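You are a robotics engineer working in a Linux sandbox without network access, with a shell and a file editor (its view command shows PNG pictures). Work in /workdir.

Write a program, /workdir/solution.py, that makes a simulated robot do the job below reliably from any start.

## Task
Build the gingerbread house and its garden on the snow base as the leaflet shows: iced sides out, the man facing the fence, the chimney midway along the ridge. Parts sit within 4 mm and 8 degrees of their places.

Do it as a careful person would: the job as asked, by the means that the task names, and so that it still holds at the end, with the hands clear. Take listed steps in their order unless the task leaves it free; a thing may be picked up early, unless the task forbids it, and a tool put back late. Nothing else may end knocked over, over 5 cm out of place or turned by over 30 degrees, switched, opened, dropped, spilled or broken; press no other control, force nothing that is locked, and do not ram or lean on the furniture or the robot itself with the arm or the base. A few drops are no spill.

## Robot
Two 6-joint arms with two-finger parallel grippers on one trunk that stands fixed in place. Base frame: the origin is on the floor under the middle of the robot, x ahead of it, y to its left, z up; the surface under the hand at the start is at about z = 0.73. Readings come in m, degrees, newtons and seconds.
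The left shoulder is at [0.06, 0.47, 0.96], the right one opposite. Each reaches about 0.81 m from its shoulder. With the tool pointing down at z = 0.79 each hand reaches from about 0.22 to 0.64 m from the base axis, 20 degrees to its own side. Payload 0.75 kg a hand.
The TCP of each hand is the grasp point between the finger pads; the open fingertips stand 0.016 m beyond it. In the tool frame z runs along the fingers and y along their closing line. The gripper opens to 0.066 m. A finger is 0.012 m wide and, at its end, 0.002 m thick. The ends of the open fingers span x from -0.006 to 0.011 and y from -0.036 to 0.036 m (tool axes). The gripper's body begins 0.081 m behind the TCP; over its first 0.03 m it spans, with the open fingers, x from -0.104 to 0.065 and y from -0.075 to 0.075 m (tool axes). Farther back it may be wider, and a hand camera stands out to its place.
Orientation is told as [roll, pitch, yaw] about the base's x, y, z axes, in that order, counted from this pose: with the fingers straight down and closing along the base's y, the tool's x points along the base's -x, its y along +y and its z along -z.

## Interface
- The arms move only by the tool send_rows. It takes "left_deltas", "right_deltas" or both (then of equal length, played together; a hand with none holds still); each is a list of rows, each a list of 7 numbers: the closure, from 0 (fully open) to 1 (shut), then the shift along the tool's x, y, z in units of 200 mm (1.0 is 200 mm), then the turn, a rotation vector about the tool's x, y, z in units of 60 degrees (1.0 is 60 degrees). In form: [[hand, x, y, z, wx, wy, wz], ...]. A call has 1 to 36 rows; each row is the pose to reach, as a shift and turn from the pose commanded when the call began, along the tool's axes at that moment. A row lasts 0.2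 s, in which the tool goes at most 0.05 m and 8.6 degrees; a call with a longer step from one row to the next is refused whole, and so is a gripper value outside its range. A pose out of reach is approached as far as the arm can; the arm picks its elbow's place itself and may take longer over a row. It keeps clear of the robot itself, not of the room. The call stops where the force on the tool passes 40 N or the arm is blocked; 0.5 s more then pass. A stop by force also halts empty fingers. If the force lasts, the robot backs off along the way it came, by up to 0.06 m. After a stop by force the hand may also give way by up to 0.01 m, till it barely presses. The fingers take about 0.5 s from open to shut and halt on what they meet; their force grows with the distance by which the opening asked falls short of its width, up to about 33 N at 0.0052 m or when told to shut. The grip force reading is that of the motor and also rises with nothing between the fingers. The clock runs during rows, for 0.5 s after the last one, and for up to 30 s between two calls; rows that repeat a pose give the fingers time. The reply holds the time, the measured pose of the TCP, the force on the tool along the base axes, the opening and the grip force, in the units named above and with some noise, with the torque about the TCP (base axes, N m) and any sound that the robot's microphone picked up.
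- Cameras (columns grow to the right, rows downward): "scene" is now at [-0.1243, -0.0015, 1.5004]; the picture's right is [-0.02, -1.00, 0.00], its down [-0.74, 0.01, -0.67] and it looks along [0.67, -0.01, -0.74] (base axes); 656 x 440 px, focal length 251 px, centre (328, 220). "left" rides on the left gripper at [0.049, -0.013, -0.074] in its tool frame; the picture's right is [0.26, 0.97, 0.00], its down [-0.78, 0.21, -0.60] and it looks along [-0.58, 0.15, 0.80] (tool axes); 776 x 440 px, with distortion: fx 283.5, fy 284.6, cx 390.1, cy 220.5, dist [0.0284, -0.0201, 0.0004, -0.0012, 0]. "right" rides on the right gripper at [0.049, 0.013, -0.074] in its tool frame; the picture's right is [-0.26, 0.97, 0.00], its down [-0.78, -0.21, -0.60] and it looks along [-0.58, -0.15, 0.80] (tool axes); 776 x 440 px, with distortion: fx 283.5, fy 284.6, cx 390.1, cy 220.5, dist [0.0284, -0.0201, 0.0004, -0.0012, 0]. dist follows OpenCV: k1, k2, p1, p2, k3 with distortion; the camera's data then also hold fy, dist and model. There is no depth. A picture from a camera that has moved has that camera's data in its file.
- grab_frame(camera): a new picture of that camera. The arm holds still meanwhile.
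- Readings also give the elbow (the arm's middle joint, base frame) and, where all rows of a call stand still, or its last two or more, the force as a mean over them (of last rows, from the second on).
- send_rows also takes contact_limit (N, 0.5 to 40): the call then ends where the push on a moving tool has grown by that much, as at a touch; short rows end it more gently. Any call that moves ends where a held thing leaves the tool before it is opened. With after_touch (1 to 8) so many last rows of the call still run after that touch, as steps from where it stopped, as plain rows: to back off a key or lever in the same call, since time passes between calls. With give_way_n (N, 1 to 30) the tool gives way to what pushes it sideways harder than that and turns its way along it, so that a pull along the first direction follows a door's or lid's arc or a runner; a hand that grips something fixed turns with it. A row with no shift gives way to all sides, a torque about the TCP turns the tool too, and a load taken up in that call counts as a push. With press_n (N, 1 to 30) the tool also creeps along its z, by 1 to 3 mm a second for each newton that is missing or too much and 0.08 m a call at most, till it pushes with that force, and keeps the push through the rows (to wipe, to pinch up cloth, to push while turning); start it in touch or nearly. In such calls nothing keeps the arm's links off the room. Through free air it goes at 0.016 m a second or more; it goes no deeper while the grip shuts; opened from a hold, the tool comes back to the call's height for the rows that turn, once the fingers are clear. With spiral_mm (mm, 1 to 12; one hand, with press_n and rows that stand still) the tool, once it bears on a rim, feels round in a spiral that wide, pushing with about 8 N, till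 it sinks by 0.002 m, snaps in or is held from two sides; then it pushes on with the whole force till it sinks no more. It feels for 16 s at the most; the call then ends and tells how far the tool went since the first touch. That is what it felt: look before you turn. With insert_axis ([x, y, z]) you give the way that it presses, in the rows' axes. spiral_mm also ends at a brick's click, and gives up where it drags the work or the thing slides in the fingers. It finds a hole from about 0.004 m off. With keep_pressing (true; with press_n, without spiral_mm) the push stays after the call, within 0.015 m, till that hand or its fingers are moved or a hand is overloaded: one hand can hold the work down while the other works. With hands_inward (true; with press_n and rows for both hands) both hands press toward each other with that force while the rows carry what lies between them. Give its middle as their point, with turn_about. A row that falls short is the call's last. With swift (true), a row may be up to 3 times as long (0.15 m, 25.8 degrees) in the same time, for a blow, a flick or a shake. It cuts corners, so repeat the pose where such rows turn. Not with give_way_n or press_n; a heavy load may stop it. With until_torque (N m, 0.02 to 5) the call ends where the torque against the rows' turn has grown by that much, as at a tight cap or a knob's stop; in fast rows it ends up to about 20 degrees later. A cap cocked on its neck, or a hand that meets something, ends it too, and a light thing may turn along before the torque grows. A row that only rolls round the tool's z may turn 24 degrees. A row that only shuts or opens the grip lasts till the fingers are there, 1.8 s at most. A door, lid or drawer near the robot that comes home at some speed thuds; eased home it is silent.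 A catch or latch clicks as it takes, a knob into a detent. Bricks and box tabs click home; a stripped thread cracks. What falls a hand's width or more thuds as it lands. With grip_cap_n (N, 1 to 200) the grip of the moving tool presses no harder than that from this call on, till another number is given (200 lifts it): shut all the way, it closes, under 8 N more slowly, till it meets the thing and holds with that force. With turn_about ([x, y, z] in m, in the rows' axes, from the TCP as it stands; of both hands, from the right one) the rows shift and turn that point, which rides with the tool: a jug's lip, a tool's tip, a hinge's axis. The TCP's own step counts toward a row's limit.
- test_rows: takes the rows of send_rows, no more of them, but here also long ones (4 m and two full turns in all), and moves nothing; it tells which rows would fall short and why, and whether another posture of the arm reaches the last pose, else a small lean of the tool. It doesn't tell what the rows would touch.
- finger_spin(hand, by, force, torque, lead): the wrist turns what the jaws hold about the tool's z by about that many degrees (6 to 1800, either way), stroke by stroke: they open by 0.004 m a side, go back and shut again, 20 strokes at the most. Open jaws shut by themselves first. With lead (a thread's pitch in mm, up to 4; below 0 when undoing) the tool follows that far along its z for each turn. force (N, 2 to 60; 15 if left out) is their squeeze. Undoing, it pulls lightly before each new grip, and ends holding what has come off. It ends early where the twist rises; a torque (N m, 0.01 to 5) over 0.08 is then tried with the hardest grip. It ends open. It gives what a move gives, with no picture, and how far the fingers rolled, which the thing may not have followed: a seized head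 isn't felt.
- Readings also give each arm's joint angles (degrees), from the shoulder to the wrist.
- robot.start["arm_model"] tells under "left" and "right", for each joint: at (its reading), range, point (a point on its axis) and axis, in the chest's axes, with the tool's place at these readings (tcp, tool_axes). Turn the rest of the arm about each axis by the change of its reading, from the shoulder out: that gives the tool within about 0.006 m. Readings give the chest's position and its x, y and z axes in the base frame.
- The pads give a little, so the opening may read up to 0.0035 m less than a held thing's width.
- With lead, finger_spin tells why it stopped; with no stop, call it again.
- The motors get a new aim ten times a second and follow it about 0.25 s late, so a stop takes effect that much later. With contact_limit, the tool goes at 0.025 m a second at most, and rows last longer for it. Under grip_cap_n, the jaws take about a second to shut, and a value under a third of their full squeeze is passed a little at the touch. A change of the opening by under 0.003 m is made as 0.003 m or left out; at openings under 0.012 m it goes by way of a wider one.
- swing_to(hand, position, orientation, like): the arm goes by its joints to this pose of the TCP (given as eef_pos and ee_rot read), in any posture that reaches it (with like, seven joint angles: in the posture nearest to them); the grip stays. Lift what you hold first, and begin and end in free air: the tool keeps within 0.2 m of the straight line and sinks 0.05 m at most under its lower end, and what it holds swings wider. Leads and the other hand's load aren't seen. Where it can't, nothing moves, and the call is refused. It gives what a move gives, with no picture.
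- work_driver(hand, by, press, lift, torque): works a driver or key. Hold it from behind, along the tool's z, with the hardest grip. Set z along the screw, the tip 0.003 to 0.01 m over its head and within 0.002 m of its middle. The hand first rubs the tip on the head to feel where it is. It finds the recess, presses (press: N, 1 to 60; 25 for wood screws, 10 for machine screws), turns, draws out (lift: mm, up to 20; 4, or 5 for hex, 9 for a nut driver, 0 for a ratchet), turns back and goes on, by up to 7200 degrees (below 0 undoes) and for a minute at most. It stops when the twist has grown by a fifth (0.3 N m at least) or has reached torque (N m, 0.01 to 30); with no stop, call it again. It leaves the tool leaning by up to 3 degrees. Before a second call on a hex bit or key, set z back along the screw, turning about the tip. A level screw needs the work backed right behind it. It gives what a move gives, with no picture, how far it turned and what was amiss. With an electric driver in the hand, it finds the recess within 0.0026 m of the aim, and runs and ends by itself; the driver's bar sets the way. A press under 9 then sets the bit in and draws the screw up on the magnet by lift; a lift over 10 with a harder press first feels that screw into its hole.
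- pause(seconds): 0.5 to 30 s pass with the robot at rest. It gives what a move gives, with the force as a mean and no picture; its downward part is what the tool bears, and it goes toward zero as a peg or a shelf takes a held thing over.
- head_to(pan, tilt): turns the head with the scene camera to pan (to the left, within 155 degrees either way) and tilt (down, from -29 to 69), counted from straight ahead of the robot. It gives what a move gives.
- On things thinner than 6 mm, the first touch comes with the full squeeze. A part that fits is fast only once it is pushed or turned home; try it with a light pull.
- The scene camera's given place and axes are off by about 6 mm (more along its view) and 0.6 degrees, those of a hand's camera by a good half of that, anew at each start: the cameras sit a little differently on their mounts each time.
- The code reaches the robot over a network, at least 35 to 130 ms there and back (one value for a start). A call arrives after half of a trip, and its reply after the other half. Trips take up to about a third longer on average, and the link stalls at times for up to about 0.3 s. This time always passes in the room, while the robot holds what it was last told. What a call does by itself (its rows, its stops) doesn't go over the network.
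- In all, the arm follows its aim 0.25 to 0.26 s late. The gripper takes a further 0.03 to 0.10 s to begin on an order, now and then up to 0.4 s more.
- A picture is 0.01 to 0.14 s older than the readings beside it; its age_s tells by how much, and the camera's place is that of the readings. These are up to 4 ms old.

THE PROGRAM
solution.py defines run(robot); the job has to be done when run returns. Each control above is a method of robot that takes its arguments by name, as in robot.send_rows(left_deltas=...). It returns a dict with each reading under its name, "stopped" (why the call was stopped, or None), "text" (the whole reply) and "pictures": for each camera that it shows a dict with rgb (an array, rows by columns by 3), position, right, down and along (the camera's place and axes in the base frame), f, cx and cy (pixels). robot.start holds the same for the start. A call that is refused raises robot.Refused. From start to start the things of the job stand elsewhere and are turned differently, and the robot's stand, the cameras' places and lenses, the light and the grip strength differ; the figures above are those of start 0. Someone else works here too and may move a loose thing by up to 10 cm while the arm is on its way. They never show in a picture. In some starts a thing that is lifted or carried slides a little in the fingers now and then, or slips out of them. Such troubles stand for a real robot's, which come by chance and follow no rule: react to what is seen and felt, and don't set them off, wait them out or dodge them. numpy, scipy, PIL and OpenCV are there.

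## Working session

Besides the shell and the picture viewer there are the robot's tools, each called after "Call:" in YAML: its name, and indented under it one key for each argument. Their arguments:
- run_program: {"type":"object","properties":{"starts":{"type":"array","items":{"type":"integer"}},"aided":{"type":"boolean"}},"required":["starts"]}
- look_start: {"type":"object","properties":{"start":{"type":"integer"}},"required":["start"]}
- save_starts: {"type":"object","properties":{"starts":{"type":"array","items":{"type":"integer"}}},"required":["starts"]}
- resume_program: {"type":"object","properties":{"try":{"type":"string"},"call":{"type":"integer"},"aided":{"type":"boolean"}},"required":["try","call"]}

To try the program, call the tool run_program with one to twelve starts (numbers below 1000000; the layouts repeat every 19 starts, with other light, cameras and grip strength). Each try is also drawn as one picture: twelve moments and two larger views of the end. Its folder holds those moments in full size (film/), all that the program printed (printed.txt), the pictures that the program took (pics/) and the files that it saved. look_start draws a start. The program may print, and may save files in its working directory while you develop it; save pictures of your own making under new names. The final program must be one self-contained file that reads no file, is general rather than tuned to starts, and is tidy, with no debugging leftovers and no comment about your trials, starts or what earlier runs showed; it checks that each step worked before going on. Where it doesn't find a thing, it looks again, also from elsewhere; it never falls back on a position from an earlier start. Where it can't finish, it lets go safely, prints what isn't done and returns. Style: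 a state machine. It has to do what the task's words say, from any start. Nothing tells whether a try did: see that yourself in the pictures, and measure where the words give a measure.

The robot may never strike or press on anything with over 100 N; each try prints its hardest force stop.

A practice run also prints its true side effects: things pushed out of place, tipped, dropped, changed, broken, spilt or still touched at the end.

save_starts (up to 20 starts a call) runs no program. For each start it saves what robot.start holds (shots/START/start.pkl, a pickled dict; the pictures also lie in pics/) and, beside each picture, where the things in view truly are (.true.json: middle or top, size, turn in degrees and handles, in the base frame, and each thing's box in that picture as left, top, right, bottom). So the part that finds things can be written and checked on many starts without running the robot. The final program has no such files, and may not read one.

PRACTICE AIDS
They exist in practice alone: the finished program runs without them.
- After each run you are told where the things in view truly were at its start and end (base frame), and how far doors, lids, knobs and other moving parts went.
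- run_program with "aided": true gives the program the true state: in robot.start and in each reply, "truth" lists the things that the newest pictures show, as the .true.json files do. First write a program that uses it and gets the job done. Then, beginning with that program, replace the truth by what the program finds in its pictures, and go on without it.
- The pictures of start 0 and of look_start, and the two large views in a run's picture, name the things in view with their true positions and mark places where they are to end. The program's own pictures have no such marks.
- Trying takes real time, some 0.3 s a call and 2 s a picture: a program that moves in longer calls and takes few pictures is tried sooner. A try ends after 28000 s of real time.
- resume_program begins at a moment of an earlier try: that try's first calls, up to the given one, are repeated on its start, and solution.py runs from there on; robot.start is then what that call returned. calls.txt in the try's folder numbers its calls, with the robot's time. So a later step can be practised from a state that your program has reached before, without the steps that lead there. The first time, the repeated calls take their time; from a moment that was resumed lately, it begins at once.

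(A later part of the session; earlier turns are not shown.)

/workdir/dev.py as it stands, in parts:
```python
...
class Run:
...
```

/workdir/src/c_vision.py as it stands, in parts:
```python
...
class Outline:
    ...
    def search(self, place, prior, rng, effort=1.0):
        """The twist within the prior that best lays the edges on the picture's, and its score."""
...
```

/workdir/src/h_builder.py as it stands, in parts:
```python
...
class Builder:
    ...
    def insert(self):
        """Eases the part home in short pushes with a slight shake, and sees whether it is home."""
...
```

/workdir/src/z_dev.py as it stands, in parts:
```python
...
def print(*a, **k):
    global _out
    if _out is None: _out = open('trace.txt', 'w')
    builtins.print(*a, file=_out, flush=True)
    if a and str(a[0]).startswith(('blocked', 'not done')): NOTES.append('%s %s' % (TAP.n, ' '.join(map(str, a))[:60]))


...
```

```bash
cd /workdir && cat > tr.py <<'EOF'
import sys,re
# tr.py run first last [nobase]
run,a,b=sys.argv[1],int(sys.argv[2]),int(sys.argv[3]); n=0
for l in open(f'runs/{run}/trace.txt'):
    m=re.search(r'call (\d+)|#(\d+)',l)
    if m: n=int(m.group(1) or m.group(2))
    if a<=n<=b and not ('nobase' in sys.argv and re.search(r'#\d+\w (base|plate rack|garden rack) ok',l)):
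        print(re.sub(r' t=.*','',re.sub(r' +',' ',l.rstrip())).replace('[ ','[').replace('-0. ','0 ').replace('. ',' ')[:170])
EOF
grep -h RESULT runs/013_*/trace.txt | sed 's/  */ /g' | cut -c9-130 | sort -s -k1,2 | head -80; python3 tr.py 013_start18 130 152 nobase
```

```text
back gable True jams 1 [1.3 0.4] [ 0.7 1. -0.4] true [ 1.6 -0.1 0. 0. 0. ]
back gable True jams 1 [0.7 0.5] [ 0.5 -0.3 -0.3] true [ 0.7 -1.2 0. 0. 0. ]
back gable True jams 1 [1.5 0.3] [1. 1.2 0. ] true [0.3 1.1 0. 1. 0. ]
back gable True jams 1 [1.4 0.4] [-0.3 1.4 0.2] true [0. 1.1 0. 0. 0. ]
back gable True jams 1 [1.3 0.3] [-0.3 1.3 -0.2] true [0.6 1.2 1. 0. 0. ]
back gable True jams 1 [1.2 0.4] [ 1.2 -0.2 0.1] true [ 1.2 -0.9 0. 0. 0. ]
chimney True jams 1 [2.4 0.6] [1.6 1.8 0.2] true [-1.5 -0.3 1.5 0. 0. ]
chimney True jams 1 [1.8 0.3] [-0.5 1.6 0.7] true [-0.7 2.5 1.5 0. 0. ]
front gable True jams 1 [3.4 0.7] [-0.3 0.5 3.3] true [0.7 0. 0. 0. 0. ]
front gable False jams 1 [3.8 1.2] [-2.3 -0.2 3. ] true [-0.3 -0.1 0. 1. 0. ]
front gable True jams 1 [1.2 0.4] [1. 0.6 0.3] true [1.7 0.2 1. 1. 1. ]
front gable True jams 1 [1.7 0.2] [ 1.1 1.3 -0.2] true [1.1 1. 0. 1. 0. ]
front gable True jams 1 [1.8 0.4] [-0.4 1.7 -0.4] true [0.2 1. 0. 0. 0. ]
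front gable True jams 1 [1.4 0.4] [ 0.1 1.4 -0.3] true [0.6 0.9 0. 0. 0. ]
front gable False jams 1 [3.9 0.4] [-1.1 -0.4 3.7] true [ 0.6 -0.1 1. 0. 1. ]
front gable True jams 1 [1.3 0.8] [ 1.2 -0.5 -0. ] true [ 0.6 -1.1 0. 0. 0. ]
left fence True jams 1 [0.8 1.5] [ 0.2 0.4 -0.7] true [-0.4 0. 0. 0. 0. ]
left fence True jams 1 [0.6 1.5] [ 0.4 -0.4 -0.2] true [ 1.7 -0.7 0. 0. 0. ]
left forked tree half True jams 1 [1.3 0.5] [-0.9 0.9 0.5] true [-0.6 0. 0. 1. 0. ]
left forked tree half True jams 1 [1.5 1.6] [-1. 0.8 0.8] true [-0.5 1.1 0. 0. 0. ]
left forked tree half True jams 1 [0.7 0.4] [0.4 0.6 0.2] true [0.9 1.1 0. 0. 0. ]
left forked tree half True jams 1 [0.9 0.2] [0. 0.8 0.5] true [0.9 0.4 0. 0. 0. ]
left lollipop False jams 2 [0. 0.] [0. 0. 0.] true [ 449.5 -186.7 -4.5 0. 0. ]
left lollipop False jams 1 [5. 6.5] [-1.1 -4.8 0.2] true [-2.2 -4.6 0.5 -0. 8. ]
left lollipop False jams 1 [3.7 6.6] [-3.5 1. -0.2] true [-3.5 -0.3 0.5 -0. 7. ]
left lollipop False jams 2 [3.9 5.6] [-1.4 -3.6 0.4] true [-1.5 -3.9 0.5 -0. 7. ]
left lollipop True jams 1 [1.7 1.9] [-1.2 0.9 0.7] true [ 463.1 -175.1 -4.5 -0. 0. ]
left pointed tree half False jams 5 [1. 0.] [ 0.7 -0.7 0. ] true [ -1.9 79.2 -12. 2. 108. ]
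left pointed tree half False jams 1 [4.3 1.1] [1. 0.8 4.1] true [2.3 0.3 0. 0. 0. ]
left pointed tree half True jams 1 [1.8 1.8] [1.4 1.1 0.1] true [ 2.2 -1.1 0. 0. 0. ]
left roof panel False jams 5 [5.2 2.5] [-2.7 3.5 -2.8] true [-54.2 -6.1 -53.6 0. 46. ]
left roof panel False jams 1 [4.1 2.1] [ 1.4 -3.6 1.3] true [-0.5 -0.6 -0.6 0. 45. ]
left roof panel True jams 1 [1.1 0.8] [-0.8 0.7 -0.1] true [-1.8 1.3 -0.6 1. 45. ]
left roof panel False jams 5 [5.4 4.1] [ 4.5 0.2 -3. ] true [-92.8 4.6 -83.6 3. 90. ]
left roof panel True jams 1 [1.7 1.4] [-0.5 1.6 -0. ] true [-0.3 1.2 -0.6 0. 45. ]
left roof panel True jams 1 [2. 0.3] [-1.5 1.2 -0.4] true [-0.2 2.2 -0.6 0. 45. ]
left roof panel True jams 1 [2.4 1.9] [ 0.5 -2. 1.3] true [ 0. 0.5 -0.6 0. 45. ]
left wall True jams 1 [0.7 0.8] [-0. 0.7 -0.1] true [0.7 0.2 0.5 0. 0. ]
left wall True jams 1 [1. 0.9] [-0.2 0.8 -0.6] true [0.7 0.2 0.5 0. 0. ]
left wall True jams 2 [0.8 0.7] [ 0.1 -0.7 -0.1] true [ 0.8 -0.5 0.5 0. 0. ]
left wall True jams 1 [1.1 0.8] [ 0.1 0.9 -0.6] true [0.1 0.7 0.5 0. 0. ]
left wall True jams 1 [1. 0.9] [0.2 0.9 0.1] true [1. 1. 0.5 0. 0. ]
left wall True jams 1 [0.6 0.8] [-0.5 -0. 0.2] true [-0.7 0.3 0.5 0. 0. ]
man True jams 4 [0.6 1.3] [-0.6 -0. 0.1] true [-0.6 -0.3 0.5 1. 0. ]
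man True jams 1 [2.6 2.8] [-0.6 1. 2.4] true [-0.5 0.2 0.5 0. 0. ]
man True jams 5 [1.9 1.3] [ 0.8 -0.8 1.5] true [ 1.6 -0.6 0.5 1. 1. ]
right fence True jams 1 [0.9 1.7] [ 0.8 0.4 -0.1] true [0.2 1.1 0. 0. 0. ]
right fence True jams 1 [0.9 2. ] [ 0.3 0.3 -0.8] true [1.6 1. 0. 0. 0. ]
right forked tree half True jams 2 [1.3 0.3] [ 0.5 1.2 -0.2] true [-0.9 2.2 0. 0. 0. ]
right forked tree half True jams 1 [0.7 0.8] [0.6 0.3 0.2] true [-0.2 0.4 0. 0. 0. ]
right forked tree half True jams 1 [0.4 0.3] [ 0.3 -0.2 0. ] true [0.6 0.3 0. 0. 0. ]
right forked tree half True jams 1 [1.5 0.4] [1. 1.1 0.2] true [1.2 1.8 0. 0. 0. ]
right lollipop False jams 1 [ 5.8 12.1] [-4.5 -3.6 0.5] true [-1.7 -3.7 0.5 -0. 8. ]
right lollipop False jams 1 [4.3 5.8] [1.7 3.9 0.6] true [0.7 4. 0.5 0. 7. ]
right lollipop False jams 1 [3.7 8.2] [-3.4 1.3 0.3] true [-3.6 1.4 0.5 -0. 7. ]
right lollipop False jams 1 [5.3 7.2] [-0.6 5.3 -0.2] true [-1.4 4.8 0.5 0. 8. ]
right lollipop False jams 1 [3.6 4.8] [ 1.5 -3.3 -0.4] true [ 1.2 -2.4 0.5 0. 7. ]
right lollipop True jams 3 [1.9 2.2] [-0.4 -1.8 -0. ] true [-0.9 -1.6 0.5 0. 4. ]
right pointed tree half True jams 1 [1.6 1.7] [1.3 1. 0.2] true [0.6 0.3 0. 0. 0. ]
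right roof panel True jams 1 [2.9 1. ] [ 2.9 -0.1 0.3] true [ 1.1 1.3 -0.6 0. 45. ]
right roof panel False jams 1 [6.7 8.8] [ 4.6 -3.6 3.2] true [ 4.6 -0.9 2.4 0. 38. ]
right roof panel True jams 1 [2.9 2.1] [-0.1 -2.6 -1.3] true [ 0.6 -1.1 -0.6 -1. 45. ]
right roof panel True jams 1 [1.2 0.5] [ 1.1 0.2 -0.2] true [ 0.5 0.1 -0.6 0. 45. ]
right roof panel False jams 1 [3.2 6.8] [ 2.8 -0.9 1.1] true [ 31.6 -5.5 -42.6 0. 16. ]
right wall True jams 2 [0.5 0.9] [ 0.3 0.5 -0.1] true [ 0.6 -0.3 0.5 0. 0. ]
right wall True jams 1 [0.7 1. ] [-0.2 -0.2 -0.6] true [ 0.6 -0.3 0.5 0. 0. ]
right wall True jams 1 [0.4 0.8] [ 0.2 -0.3 -0.2] true [-0.2 -0.4 0.5 1. 0. ]
right wall True jams 1 [0.9 0.9] [-0.5 -0.7 -0.2] true [-0.7 -1.6 0.5 0. 0. ]
right wall True jams 1 [0.9 1. ] [ 0.1 0.9 -0.2] true [0.2 0.2 0.5 0. 0. ]
right wall True jams 1 [1.1 0.8] [-0. 1. -0.5] true [0.6 0.9 0.5 0. 0. ]
 #130l front gable ok q0.84 s27/33 z1.8 [-1.4 1.8 -0.2 0.2 0 -0.4]
 held [-1.5 -0.1 2.3 0.2 -0.5 -0.1] 6.4
BRING [front gable] call 130
 #132r wall ok q1.00 s10/10 z0.3 [-0.1 0 0 0 -0.1 -0.1]
 #132r wall ok q0.83 s7/8 z0.3 [0 0 -0.1 0 0 0 ]
 #132r front gable ok q0.87 s78/92 z2.4 [-0.4 -2.2 -0.6 0.6 0 -0.1]
 #133l wall NO q0.70 s4/5 z1.3 [0.2 -0.1 0.1 0 0.5 0 ]
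 #133l wall ok q0.97 s18/19 z0.6 [0 0 -0.1 0.1 0.2 0.1]
 #133l front gable ok q0.88 s25/28 z1.1 [-0.3 0.3 0.1 -0.1 0.1 -0.2]
 held [-1.4 -0.2 1.9 0.5 -0.8 -0.1] 6.4
ALIGN [front gable] call 133
 #136r wall ok q0.99 s6/6 z0.3 [-0.1 0.1 0 0 0 0 ]
 #136r wall ok q0.92 s6/7 z0.4 [0 0 0 -0.1 -0.1 0 ]
 #136r front gable ok q0.88 s59/68 z1.6 [0.5 -0.2 -0.6 0.3 0 0.3]
 #137l wall ok q0.92 s11/12 z1.3 [0.4 -0.3 0.1 0 0.5 0.1]
 #137l wall ok q0.97 s15/16 z0.6 [0 0.1 0.1 0.2 0.1 0 ]
 #137l front gable ok q0.76 s20/26 z2.1 [-0.3 0.3 0.3 -0.5 -0.1 -0.3]
 seat #138 [-0.1 36.1 -0.8 -0.1 0.1 0.1] [0.3, -0.4, 1.5]
 seat #139 [-0.2 34 0.3 0.2 -0.4 -0.4] [0.7, -1.2, 1.4]
 held [-1.3 -0.2 1.9 0.2 -0.8 -0.2] 6.4
INSERT [front gable] call 139
 seat #139 [-0.2 34 0.3 0.2 -0.4 -0.4] [0.7, -1.2, 1.4]
 seat #140 [-0.6 25.3 0.8 -0.3 0.3 0.2] [-0.1, 0.8, 0.9]
 seat #141 [-0.5 17.5 -0.5 0 0.1 0.2] [-0.2, -1.0, 0.8]
 seat #142 [-0.4 10.2 -0.9 0 0 0.1] [0.8, 0.6, 1.9]
 seat #143 [-0.8 3.3 -0.9 0.1 0.1 0.1] [0.4, -1.0, 1.3]
 seat #144 [-1.3 0.4 -0.3 0.1 0 0.1] [0.3, -1.0, 3.1]
 #145r wall NO q0.80 s2/2 z0.4 [-0.1 0.1 0 0 0 0.1]
 #145r wall NO q0.72 s3/4 z0.4 [0 -0.1 0.1 0 0 0 ]
 #145r front gable ok q0.90 s55/61 z1.1 [0.3 -0.3 -0.3 0.2 0 0.4]
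 #146l wall ok q0.81 s18/22 z0.2 [0 0.1 0 0.1 0 -0.1]
 #146l wall ok q0.96 s7/8 z2.3 [0.8 0.1 0 0 0 -0.2]
 #146l front gable ok q0.63 s16/27 z1.7 [0.1 0.2 0.3 -0.5 -0.2 0 ]
 seat #146 [-0.1 0.4 0.3 -0.1 -0.3 0.6]
 held [-1.2 -0.2 2.1 -0.1 -0.3 -0.3] 6.4
RELEASE [front gable] call 146
INSPECT [front gable] call 148
 #149r wall NO q0.67 s2/2 z0.4 [-0.1 0.1 0 0 -0.1 0.2]
 #149r wall NO q0.68 s3/4 z0.4 [0 -0.1 0.1 0 0.1 0 ]
 #149r front gable ok q0.89 s58/66 z0.8 [-0.8 -0.2 -0.7 0.2 -0.1 0.4]
 #150l wall ok q0.75 s14/18 z0.8 [-0.3 -0.2 -0.1 0 -0.1 0.4]
 #150l wall ok q0.97 s13/14 z0.8 [0.2 0 0 -0.1 0 0 ]
 #150l front gable ok q0.81 s20/25 z1.3 [-1.6 3.3 1.2 -0.7 0 0.7]
 RESULT front gable False jams 1 [3.8 1.2] [-2.3 -0.2 3 ] true [-0.3 -0.1 0 1 0 ]
CHOOSE [front gable] call 150
 grasp [3.7 108 0 0 -127.3 127.3] 0.0
POST [front gable] call 150
 #152r wall NO q0.86 s2/2 z0.4 [0 0.1 0.1 0 -0.1 0.1]
 #152r wall NO q0.64 s3/4 z0.2 [0 -0.1 0.1 0 0 0 ]
APPROACH [front gable] call 152
```

```bash
cd /workdir && python3 tr.py 013_start2 385 401 nobase | head -40; python3 - <<'EOF'
import sys; sys.path.insert(0,'/workdir')
from dev import *
for run,ns in (('013_start2',(396,397,399,400)),('013_start7',(328,329,331,332))):
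    R=Run(run)
    for n in ns:
        c=R.calls[n-1]; print(n,c[0],{k:len(v) for k,v in c[1].items()},c[2]['right_eef_pos'],c[2]['right_joint angles'],c[2]['right_contact_force'],c[2]['left_contact_force'],c[2]['stopped'])
EOF
```

```text
 #385r forked tree ok q0.62 s15/24 z0.9 [0 -0.1 0.2 0 -0.2 -0.1]
 #385r pointed tree ok q0.77 s17/25 z1.4 [-0.2 0.1 0.2 -0.2 0.1 -0.3]
 held [0.3 0.2 3.6 -0.5 0.7 -0.7] 6.3
ALIGN [left pointed tree half] call 385
 #388l forked tree ok q0.93 s18/20 z0.7 [0.1 0 -0.1 0.1 0 -0.1]
 #388l pointed tree ok q0.80 s37/45 z1.2 [0.2 -0.5 0.1 0 0 0.2]
 #389r forked tree ok q0.64 s16/25 z0.8 [-0.1 0 0.1 -0.2 -0.1 0.2]
 #389r pointed tree ok q0.76 s16/21 z0.7 [0.1 0.1 0 -0.1 0.1 0.2]
 seat #390 [-10.3 50.3 1.2 -1.7 -2.1 -2.2] [1.3, -3.1, 21.0]
 seat #391 [-10.1 47.5 1.2 -1.8 -2.6 -2.5] [5.0, 3.8, 29.9]
 seat #392 [-7.5 47.6 -0.5 -1.3 -2.6 -1.9] [5.2, 5.5, 34.2]
 held [0.3 0.2 3.4 -0.4 0.3 -0.7] 6.0
INSERT [left pointed tree half] call 392
 seat #392 [-7.5 47.6 -0.5 -1.3 -2.6 -1.9] [5.2, 5.5, 34.2]
 seat #393 [-6 48.4 -2.3 -0.6 -2.5 -1.5] [6.6, 8.2, 34.6]
 seat #394 [-4.7 47.9 -1.8 -0.7 -2.6 -1.1] [5.0, 7.5, 34.4]
 #395l forked tree ok q0.91 s18/20 z0.6 [0.1 0 0 0.2 0 0 ]
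 #395l pointed tree ok q0.79 s36/46 z0.9 [0.3 -0.2 0.1 0.1 0 -0.2]
 #396r forked tree ok q0.63 s19/31 z1.0 [0.1 -0.1 0.2 0.3 -0.1 -0.3]
 #396r pointed tree ok q0.78 s18/26 z1.1 [-0.2 0.1 0.1 -0.2 0.1 -0.2]
 seat #396 [-5.2 48.2 -1.4 -0.8 -2.3 -1.5]
 held [0.3 0.1 3.5 -0.3 0.6 -0.5] 6.0
ALIGN [left pointed tree half] call 396
 #398l forked tree ok q0.89 s18/20 z0.8 [0.1 0.1 -0.2 -0.1 0.1 -0.1]
 #398l pointed tree ok q0.72 s32/44 z0.3 [0 -0.1 0 0 0 0 ]
 #399r forked tree ok q0.69 s19/31 z1.5 [0 -0.2 0.3 0.4 0 -0.2]
 #399r pointed tree ok q0.67 s16/24 z0.4 [0 0.1 0.1 -0.1 0.1 0 ]
 STOP 400 stopped in row 4 (right hand): the force on the tool passed its limit at 40 N (the readings are from after the stop) (hand on the other arm); the commanded pose
blocked: stopped in row 4 (right hand): the force on the tool passed its limit at 40 N (the readings are from after the stop) (hand on the other arm); the commanded pose 
BACK_OFF [left pointed tree half] call 400
FINAL left wall [0.5 -0.4 0.5 0 0 ]
FINAL right wall [0.3 0.4 0.5 0 0 ]
FINAL back gable [0 0 0 0 0.]
FINAL front gable [0 0.8 0 0 0 ]
FINAL left roof panel [70.7 1.1 -0.6 0 45 ]
FINAL right roof panel [1.4 1.1 -0.6 0 45 ]
FINAL chimney [330.2 -172.9 -115.5 -45 0 ]
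FINAL left forked tree half [-0.5 1.1 0 0 0 ]
FINAL right forked tree half [-0.2 0.4 0 0 0 ]
FINAL left pointed tree half [-0.5 6.8 56 -2 3 ]Traceback (most recent call last):
  File "<stdin>", line 6, in <module>
KeyError: 'right_eef_pos'
```

View /workdir/runs/013_start2/film.png

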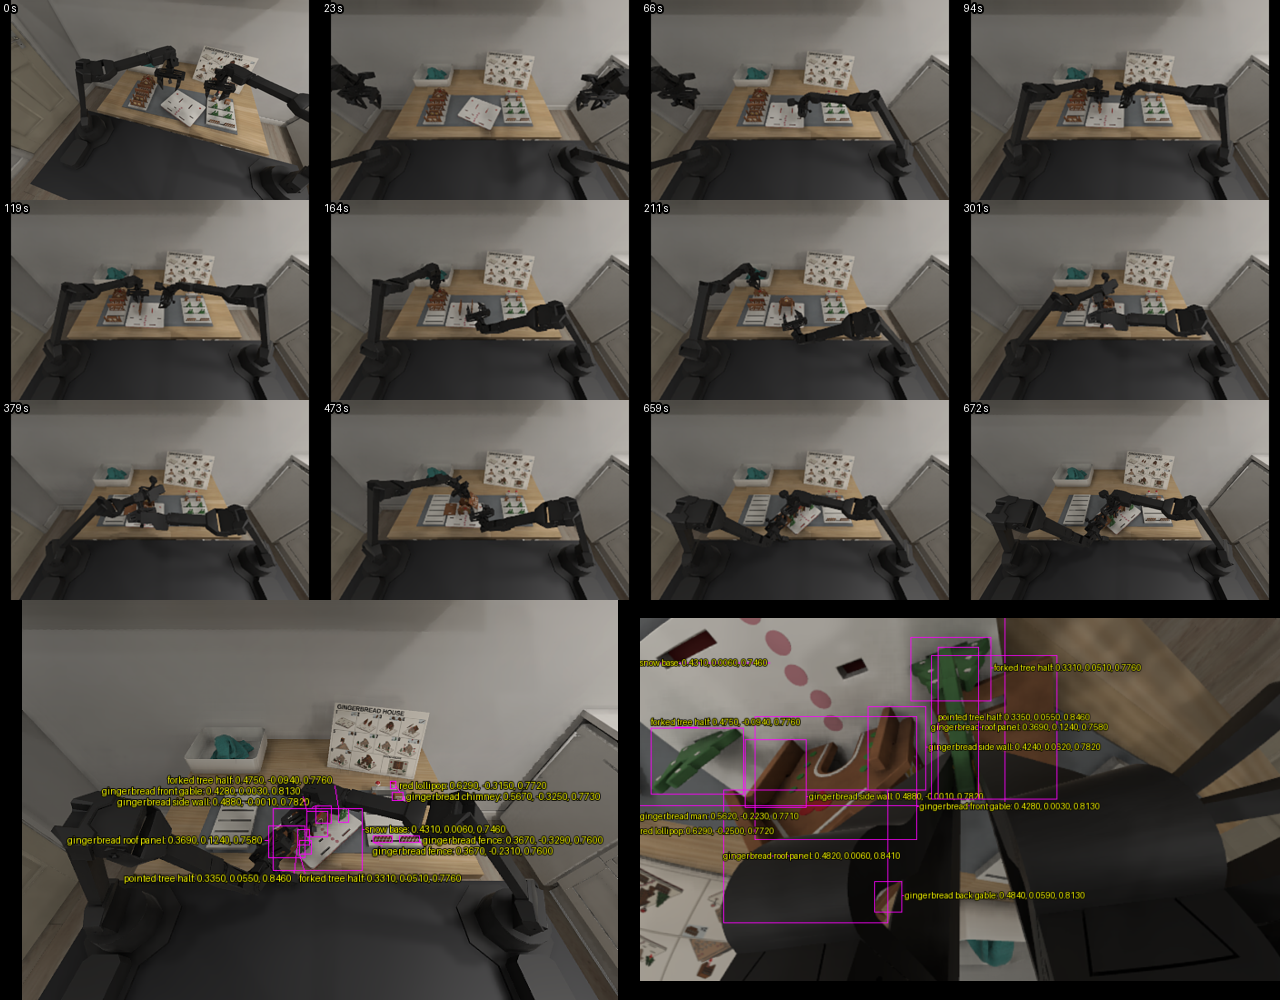

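```bash
cd /workdir && ls && wc -l src/*.py && cat build.sh
```

```text
build.sh
dev.py
dump.py
exp
mont.py
old
pics
runs
shots
show.py
solution.py
src
start0
sub.py
tmp
tr.py
  154 src/a_geometry.py
  315 src/b_shapes.py
  206 src/c_vision.py
   91 src/d_belief.py
  156 src/e_world.py
  163 src/f_motion.py
  358 src/g_planning.py
  308 src/h_builder.py
  125 src/z_dev.py
 1876 total
#!/bin/sh
# build.sh [final] [extra file]
cd /workdir
if [ "$1" = final ]; then cat src/[a-y]_*.py > solution.py; else cat src/[a-z]_*.py $1 > solution.py; fi
python3 -c "import solution"
```

```bash
cd /workdir && cat src/a_geometry.py src/b_shapes.py
```

```text
"""Builds the gingerbread house and its garden on the snow base.

Lengths are in millimetres and poses are 4x4 matrices. A twist is a shift followed by a
rotation vector, in the axes of the frame that it moves.
"""
from itertools import product

import cv2
import numpy as np
from scipy.spatial import ConvexHull
from scipy.spatial.transform import Rotation

# ---------------------------------------------------------------- geometry

X, Y, Z = np.eye(3)
HANDS = ("left", "right")


def pose(rotation=np.eye(3), position=(0, 0, 0)):
    m = np.eye(4)
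    m[:3, :3], m[:3, 3] = rotation, position
    return m


def shift(x=0.0, y=0.0, z=0.0):
    return pose(position=(x, y, z))


def spin(vector):
    return cv2.Rodrigues(np.array(vector, float))[0]


def turn(axis, degrees):
    return pose(spin(np.radians(degrees) * np.asarray(axis, float)))


def turn_about(point, axis, degrees):
    return shift(*point) @ turn(axis, degrees) @ shift(*-np.asarray(point, float))


def inverse(m):
    return pose(m[:3, :3].T, -m[:3, :3].T @ m[:3, 3])


def carry(m, points):
    return np.asarray(points, float) @ m[:3, :3].T + m[:3, 3]


def from_twist(twist):
    return pose(spin(twist[3:]), twist[:3])


def to_twist(m):
    return np.r_[m[:3, 3], Rotation.from_matrix(m[:3, :3]).as_rotvec()]


def adjoint(m):
    out = np.kron(np.eye(2), m[:3, :3])
    out[:3, 3:] = np.cross(m[:3, 3], m[:3, :3].T).T
    return out


def blend(a, b, share):
    return a @ from_twist(share * to_twist(inverse(a) @ b))


def gap(a, b):
    """Distance and angle (degrees) between two poses."""
    twist = to_twist(inverse(a) @ b)
    return np.linalg.norm(twist[:3]), np.degrees(np.linalg.norm(twist[3:]))


def heading(m):
    return np.degrees(np.arctan2(m[1, 0], m[0, 0]))


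def wrap(degrees):
    return (degrees + 180) % 360 - 180


def unit(vectors):
    return vectors / np.maximum(np.linalg.norm(vectors, axis=-1, keepdims=True), 1e-9)


def spread(shifts, turns):
    """Covariance of a twist from standard deviations in millimetres and degrees."""
    return np.diag(np.r_[np.broadcast_to(shifts, 3), np.radians(np.broadcast_to(turns, 3))] ** 2)


def about(place, doubt):
    """A twist's covariance that is given about a point or in a frame, in the outer frame."""
    change = adjoint(shift(*place) if np.ndim(place) == 1 else place)
    return change @ doubt @ change.T


# ---------------------------------------------------------------- the arms' kinematics

SHOULDER = {"left": np.array([60.0, 470, 960]), "right": np.array([60.0, -470, 960])}
JOINT_SIGNS = {"left": np.array([-1, 1, 1, -1, 1, -1]), "right": np.ones(6)}
UPPER_ARM, FOREARM, WRIST_TO_TCP = np.array([59.55, 0, 300]), 300.0, 199.7
JOINT_LOW = np.radians([-120, -100, 22, -165, 14, -170])
JOINT_HIGH = np.radians([120, 68, 165, 165, 122, 170])
FINGERS_DOWN = np.diag([-1.0, 1, -1])
FULL_OPENING = 66.0


def chain(hand, q):
    """The tool's pose, and a point on and the direction of each joint's axis."""
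    frames = [spin(Z * q[0])]
    for axis, angle in zip((Y, Y, Z, Y, Z), q[1:]):
        frames.append(frames[-1] @ spin(axis * angle))
    elbow = SHOULDER[hand] + frames[1] @ UPPER_ARM
    wrist = elbow + frames[2][:, 2] * FOREARM
    points = np.array([SHOULDER[hand]] * 2 + [elbow] + [wrist] * 3)
    axes = np.array([frame[:, k] for frame, k in zip(frames, (2, 1, 1, 2, 1, 2))])
    return pose(frames[5], wrist + frames[5][:, 2] * WRIST_TO_TCP), points, axes


def forward(hand, q):
    return chain(hand, q)[0]


def joint_twists(hand, q):
    """The twist of the tool, in the room's axes, for a unit turn of each joint."""
    _, points, axes = chain(hand, q)
    return np.r_[np.cross(points, axes).T, axes.T]


def backward(hand, tool):
    """The joint angles for a pose of the tool, or None beyond the arm's length."""
    wrist = tool[:3, 3] - tool[:3, 2] * WRIST_TO_TCP - SHOULDER[hand]
    upper, kink = np.linalg.norm(UPPER_ARM), np.arctan2(UPPER_ARM[0], UPPER_ARM[2])
    cosine = (wrist @ wrist - upper ** 2 - FOREARM ** 2) / (2 * upper * FOREARM)
    if abs(cosine) > 1:
        return None
    bend, waist = np.arccos(cosine), np.arctan2(wrist[1], wrist[0])
    lift = (np.arctan2(np.hypot(*wrist[:2]), wrist[2]) - kink
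            - np.arctan2(FOREARM * np.sin(bend), upper + FOREARM * cosine))
    rest = (spin(Z * waist) @ spin(Y * (lift + bend + kink))).T @ tool[:3, :3]
    return np.array([waist, lift, bend + kink, np.arctan2(rest[1, 2], rest[0, 2]),
                     np.arccos(np.clip(rest[2, 2], -1, 1)), np.arctan2(rest[2, 1], -rest[2, 0])])


def joint_margin(q):
    """Degrees left to the nearest end of a joint's working range."""
    return -np.inf if q is None else np.degrees(min((q - JOINT_LOW).min(), (JOINT_HIGH - q).min()))


def camera_mount(hand):
    s = 1 if hand == "left" else -1
    axes = [[0.256 * s, -0.776, -0.5764], [0.9667, 0.2056 * s, 0.1527 * s], [0, -0.5963, 0.8028]]
    return pose(Rotation.from_matrix(axes).as_matrix(), (48.5, -12.8 * s, -73.9))


# ---------------------------------------------------------------- shapes

WOOD, MAT, WHITE, SHADE, SLOT, BROWN, GREEN, RED, PINK, YELLOW, BLACK = range(11)
PALETTE = np.array([(145, 120, 85), (85, 92, 100), (165, 165, 162), (115, 115, 113), (60, 58, 58),
                    (115, 68, 42), (48, 92, 46), (130, 25, 32), (150, 105, 122), (170, 130, 35),
                    (28, 28, 28)], np.float32)


def rectangle(x, y, width, height):
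    return np.array([(-1, -1), (1, -1), (1, 1), (-1, 1)]) * (width / 2, height / 2) + (x, y)


def arc(x, y, radius, first, last, count=9):
    angles = np.radians(np.linspace(first, last, count))
    return np.c_[np.cos(angles), np.sin(angles)] * radius + (x, y)


def disc(x, y, radius, count=16):
    return arc(x, y, radius, 0, 360, count + 1)[:-1]


def stroke(line, width):
    line = np.array(line, float)
    side = unit(np.gradient(line, axis=0)) @ [[0, 1], [-1, 0]] * width / 2
    return np.r_[line + side, (line - side)[::-1]]


def mirrored(*pieces):
    """An outline from its right half, given from the bottom to the top."""
    half = np.vstack(pieces)
    return np.r_[half, (half * (-1, 1))[half[:, 0] > 1e-6][::-1]]


def along_ring(ring, step):
    """Evenly spaced points and tangents along a closed outline."""
    points, tangents = [], []
    for a, b in zip(ring, np.roll(ring, -1, axis=0)):
        count = max(1, round(np.linalg.norm(b - a) / step))
        points += [a + (b - a) * (k + 0.5) / count for k in range(count)]
        tangents += [(b - a) / count] * count
    return np.array(points), np.array(tangents)


def lifted(points, height):
    return np.c_[points, np.full(len(points), height)]


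class Slab:
    """An outline with holes, extruded along z, with coloured marks on its upper face."""

    def __init__(self, outline, low, high, colour, holes=(), marks=(), both_faces=False,
                 flank=None, step=2.0):
        rings = [np.array(ring, float) for ring in (outline, *holes)]
        self.low, self.high, self.grain = low, high, step / 8
        self.corners = np.vstack(rings)
        self.sides = np.vstack([np.roll(ring, -1, axis=0) - ring for ring in rings])
        self.flanks = np.full(len(self.corners), colour if flank is None else SLOT)
        self.flanks[:len(rings[0])] = colour if flank is None else flank
        self.box = np.array([[*self.corners.min(0), low], [*self.corners.max(0), high]])
        blank = np.full(self.cell(self.box[1, :2])[::-1] + 3, -1, np.int16)
        voids = [(-1, hole) for hole in holes]
        self.upper = self.painted(blank, [(colour, outline), *marks, *voids])
        self.lower = self.upper if both_faces else self.painted(blank, [(colour, outline), *voids])
        self.lines = []
        for ring in rings:
            self.add_line(ring, step, (low, high), False)
        for _, ring in marks:
            self.add_line(np.array(ring, float), step, (low, high)[not both_faces:], True)
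        before = np.vstack([ring - np.roll(ring, 1, axis=0) for ring in rings])
        self.joints = np.stack([before, self.sides])
        self.levels = np.linspace(low, high, 2 * max(2, round((high - low) / step)) + 1)[1::2]

    def cell(self, points):
        return np.rint((points - self.box[0, :2]) / self.grain).astype(int) + 1

    def painted(self, blank, shapes):
        paint = blank.copy()
        for colour, ring in shapes:
            cells = (np.array(ring) - self.box[0, :2]) / self.grain + 1
            cv2.fillPoly(paint, [np.rint(cells * 16).astype(np.int32)], int(colour), shift=4)
        return paint

    def add_line(self, ring, step, heights, is_mark):
        points, tangents = along_ring(ring, step)
        self.lines += [(lifted(points, h), lifted(tangents, 0), is_mark) for h in heights]

    def edges(self, eye):
        """Points and tangents of the edges that may show from the eye."""
        found = []
        for points, tangents, is_mark in self.lines:
            steep = np.abs(unit(eye - points)[:, 2]) > (0.3 if is_mark else -1)
            found.append((points[steep], tangents[steep]))
        sight = self.corners - eye[:2]
        facing = self.joints[..., 0] * sight[:, 1] - self.joints[..., 1] * sight[:, 0]
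        rims = self.corners[facing[0] * facing[1] < 0]
        rise = np.tile(Z * (self.high - self.low) / len(self.levels), (len(rims), 1))
        found += [(lifted(rims, level), rise) for level in self.levels]
        return [np.vstack(column) for column in zip(*found)]

    def colour_at(self, paint, points):
        cells = np.clip(self.cell(points), 0, np.array(paint.shape[::-1]) - 1)
        return paint[cells[:, 1], cells[:, 0]]

    def hit(self, eye, rays):
        """How far along each ray the slab is met (or infinity), and its colour there."""
        depth, colour = np.full(len(rays), np.inf), np.zeros(len(rays), int)
        ends = (self.box - eye)[:, None] / np.where(np.abs(rays) < 1e-9, 1e-9, rays)
        enter, leave = ends.min(0), ends.max(0)
        near = np.flatnonzero((enter.max(1) <= leave.min(1)) & (leave.min(1) > 0))
        if len(near):
            flat, first, last = rays[near, :2], enter[near, 2], leave[near, 2]
            face = self.colour_at(self.upper if eye[2] > self.low else self.lower,
                                  eye[:2] + flat * np.clip(first, -1e5, 1e5)[:, None])
            on_face = (face >= 0) & (first > 0)
            offset, sides = self.corners - eye[:2], self.sides
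            slant = flat[:, :1] * sides[:, 1] - flat[:, 1:] * sides[:, 0] + 1e-12
            reach = (offset[:, 0] * sides[:, 1] - offset[:, 1] * sides[:, 0]) / slant
            share = (offset[:, 0] * flat[:, 1:] - offset[:, 1] * flat[:, :1]) / slant
            reach[(share < 0) | (share > 1) | (reach < np.maximum(first, 0)[:, None])
                  | (reach > last[:, None])] = np.inf
            depth[near] = np.where(on_face, first, reach.min(1))
            colour[near] = np.where(on_face, face, self.flanks[reach.argmin(1)])
        return depth, colour

    def cloud(self, step):
        """Points along the rims."""
        rim = np.vstack([corner + side * share for corner, side in zip(self.corners, self.sides)
                         for share in np.arange(0, 1, step / np.linalg.norm(side))])
        return np.vstack([lifted(rim, self.low), lifted(rim, self.high)]
                         + [lifted(self.corners, level) for level in self.levels[1::3]])


class Ball:
    def __init__(self, radius, colour):
        self.radius, self.colour = radius, colour

    def edges(self, eye):
        toward, sine = unit(eye), self.radius / np.linalg.norm(eye)
        axes = np.linalg.svd(toward[None])[2][1:]
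        points, tangents = along_ring(disc(0, 0, self.radius * np.sqrt(1 - sine ** 2), 48), 9)
        return points @ axes + toward * self.radius * sine, tangents @ axes

    def hit(self, eye, rays):
        square = (rays ** 2).sum(1)
        middle = -(rays @ eye) / square
        half = middle ** 2 - (eye @ eye - self.radius ** 2) / square
        depth = np.where((half > 0) & (middle > 0), middle - np.sqrt(np.abs(half)), np.inf)
        return depth, np.full(len(rays), self.colour)

    def cloud(self, step):
        grid = np.mgrid[-2:3, -2:3, -2:3].reshape(3, -1).T
        return unit(grid[np.abs(grid).max(1) == 2]) * self.radius


class Hull:
    """A convex solid. Seen by a camera, it is a piece of a gripper."""

    def __init__(self, points):
        hull = ConvexHull(np.array(points, float))
        self.corners = hull.points[hull.vertices]
        self.planes = np.unique(hull.equations.round(4), axis=0)
        ends = hull.points[hull.simplices]
        along = [ends + share * (np.roll(ends, 1, axis=1) - ends) for share in (0, 0.25, 0.5, 0.75)]
        self.skin = hull.points if len(points) > 30 else np.unique(np.reshape(along, (-1, 3)).round(1), axis=0)

    def hit(self, eye, rays):
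        slope = rays @ self.planes[:, :3].T + 1e-12
        reach = -(self.planes[:, :3] @ eye + self.planes[:, 3]) / slope
        enter = np.where(slope < 0, reach, -np.inf).max(1)
        leave = np.where(slope > 0, reach, np.inf).min(1)
        return np.where((enter < leave) & (enter > 0), enter, np.inf), np.full(len(rays), BLACK)

    def distance(self, points):
        return (points @ self.planes[:, :3].T + self.planes[:, 3]).max(1)


def section(z, xs, ys):
    return [(x, y, z) for x in xs for y in ys]


def block(xs, ys, zs):
    return Hull(section(zs[0], xs, ys) + section(zs[1], xs, ys))


def finger(side):
    cuts = [section(z, xs, side * np.array(ys)) for z, xs, ys in (
        (16, (-1.5, 8.9), (0.1, 0.9)), (-25, (-15.5, 16.6), (3.5, 19.6)),
        (-42, (-27, 29), (4.9, 27)), (-58, (-27, 29), (6, 27)), (-80, (-20, 20), (8, 27)))]
    return [Hull(cuts[0] + cuts[1]), Hull(sum(cuts[1:], []))]


class FingerTip(Hull):
    """A finger's end with its three sharp edges, by which a hand's camera is calibrated."""

    def __init__(self, side, opening):
        near = np.array([8.86, side * (opening / 2 + 0.2), 16])
        far = np.array([-1.51, side * (opening / 2 + 0.07), 16])
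        outer, inner = np.array([0.187, side * 0.469, -1]), np.array([-0.334, side * 0.085, -1])
        super().__init__([near, far, near + 50 * outer, far + 50 * inner, near + (9, side * 4.3, -50)])
        runs = ((near, outer, range(3, 25)), (far, inner, range(2, 36)), (near, (far - near) / 10, range(2, 9)))
        self.points = np.array([start + k * way for start, way, steps in runs for k in steps])
        self.tangents = np.array([way for _, way, steps in runs for _ in steps])

    def edges(self, eye):
        return self.points, self.tangents


FINGERS = {side: finger(side) for side in (-1, 1)}
PALM = [block((-22, 20), (-76, 76), (-105, -76)), block((-38, 30), (-30, 30), (-140, -80)),
        block((20, 68), (-36, 36), (-105, -68)), block((-120, -38), (-25, 25), (-142, -88)),
        block((-36, 36), (-36, 36), (-235, -140))]

# A plate's x runs across it, its y up and its z out of the iced face.


def plate(outline, colour=BROWN, **details):
    return [Slab(outline, -3, 3, colour, **details)]


def tab(half):
    return [(half - 2, -11), (half, -7), (half, 0)]


def wall_shape():
    outline = mirrored(tab(26), [(56, 0), (56, 66), (46.2, 66), (44.2, 62), (44.2, 33), (35.8, 33),
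                                 (35.8, 62), (33.8, 66)])
    marks = [(WHITE, disc(x, 8.7, 2, 8)) for x in range(-30, 31, 10)]
    for x in (-16, 16):
        marks.append((WHITE, rectangle(x, 34, 20, 24)))
        marks += [(YELLOW, rectangle(x + a, 34 + b, 7, 9)) for a in (-4.5, 4.5) for b in (-5.5, 5.5)]
    return plate(outline, marks=marks)


def gable_shape(front):
    down, out = np.array([1, -1]) / np.sqrt(2), np.array([1, 1]) / np.sqrt(2)
    peg = [(0, 118) + a * down + b * out
           for a, b in ((57, 0), (57, 6), (55, 10), (39, 10), (37, 6), (37, 0))]
    door = [arc(0, 31, 14, 90, 0, 7), [(14, 0)]] if front else []
    outline = mirrored(*door, [(38.8, 0), (40.8, 4), (40.8, 33), (49.2, 33), (49.2, 4), (51.2, 0),
                               (60, 0), (60, 58)], peg, [(0, 118)])
    marks = [(WHITE, stroke([(s * 35.5, 75), (0, 110)], 2.6)) for s in (-1, 1)]
    if front:
        marks.append((WHITE, stroke(np.vstack([(17.3, 3), arc(0, 31, 17.3, 0, 180, 13), (-17.3, 3)]), 2.4)))
        marks.append((RED, mirrored([(0, 64.3), (3, 68)], arc(5.5, 78, 5.6, -40, 140, 7), [(0, 79.5)])))
        marks += [(GREEN, disc(x, y, 3.2, 8)) for x in (-28, 28) for y in (11, 25, 39, 53)]
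    else:
        marks += [(WHITE, disc(0, 72, 13, 24)), (YELLOW, disc(0, 72, 11, 24)),
                  (WHITE, rectangle(0, 72, 24, 2.2)), (WHITE, rectangle(0, 72, 2.2, 24))]
    return plate(outline, marks=marks, both_faces=not front)


def roof_shape():
    holes = [rectangle(x, 45, 8.4, 21.6) for x in (-40, 40)]
    marks = [(RED, disc(x, 76, 3.5, 10)) for x in (-48, -34, 34, 48)]
    for row in range(4):
        marks += [(WHITE, stroke(arc(x, 66 - 16 * row, 9, 180, 360), 2))
                  for x in (range(-45, 46, 18) if row % 2 else range(-36, 37, 18))]
    return plate(rectangle(0, 46, 116, 92), holes=holes, marks=marks)


def tree_shape(forked):
    tiers = [(28, 0), (28, 3), (17.5, 21), (21.5, 21), (11.5, 40), (15, 40)]
    marks = [(WHITE, disc(s * x, y, 2.2, 8)) for s in (-1, 1) for x, y in ((18, 7), (12, 27), (9, 45))]
    if forked:
        outline = mirrored(tab(14), tiers, [(8, 55), (6, 55), (4.2, 51), (4.2, 28)])
    else:
        outline = mirrored([(4.2, 28.5), (4.2, 4), (6.2, 0)], tiers, [(0, 72)])
        marks.append((YELLOW, disc(0, 58, 3, 10)))
    return plate(outline, GREEN, marks=marks, both_faces=True)


def man_shape():
    outline = mirrored(tab(9), [(14, 0), (14, 8), (9, 17), (9, 27)], arc(14.5, 32, 5, -90, 90, 5),
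                       [(7, 37)], arc(0, 46.5, 9.5, -50, 90, 8))
    marks = [(WHITE, rectangle(x, 32, 2, 8)) for x in (-14, 14)]
    marks += [(RED, disc(0, y, 2.2, 8)) for y in (23.5, 32)]
    marks += [(WHITE, disc(x, 50, 1.5, 8)) for x in (-3.5, 3.5)]
    marks.append((WHITE, stroke(arc(0, 46.8, 5.2, 205, 335, 6), 1.7)))
    return plate(outline, marks=marks)


def fence_shape():
    outline = mirrored(tab(22), [(32.5, 0)], [(32.5 - 6.5 * k, (26, 33)[k % 2]) for k in range(6)])
    marks = [(WHITE, rectangle(x, 16.2, 3.3, 25.5)) for x in range(-26, 27, 13)]
    return plate(outline, marks=marks + [(WHITE, rectangle(0, 16, 61, 3.3))])


def chimney_shape():
    joints = [(0, 39.7, 30, 3.6), (0, 30.8, 30, 1.8), (0, 21.8, 30, 1.8), (0, 26, 1.8, 9),
              (-8, 35, 1.8, 9), (8, 35, 1.8, 9)]
    return [Slab(mirrored([(0, 13), (13, 0), (16, 0), (16, 42)]), -12, 12, BROWN,
                 marks=[(WHITE, rectangle(*joint)) for joint in joints], both_faces=True)]


def lollipop_shape():
    """Its origin is the middle of the ball and its stick runs along -z."""
    return [Ball(11, RED), Slab(disc(0, 0, 11.5, 32), -3, 3, WHITE), Slab(disc(0, 0, 2), -58, -10, WHITE)]


def base_shape():
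    outline = mirrored(arc(123, -97, 15, -90, 0, 6), arc(123, 97, 15, 0, 90, 6))
    holes, marks = [rectangle(-36, -52, 19.6, 8)], []
    for s in (-1, 1):
        holes += [rectangle(s * 45, 35, 8, 53.6), rectangle(s * 102, -40, 29.6, 8),
                  rectangle(s * 56, -95, 45.6, 8), disc(s * 108, 70, 2.7, 8)]
        marks += [(RED, disc(s * 108, 70, 8)), (WHITE, disc(s * 108, 70, 4))]
    marks += [(PINK, disc(2 * (-1) ** k, -22 - 19 * k, 7)) for k in range(5)]
    return [Slab(outline, -12, 0, WHITE, holes, marks, flank=SHADE, step=2.5),
            Slab(outline, -16, -12, RED, step=4)]


def rack_shape(length, width, slots):
    return [Slab(rectangle(0, 0, length, width), -14, 0, WHITE, slots, flank=SHADE, step=3)]
```

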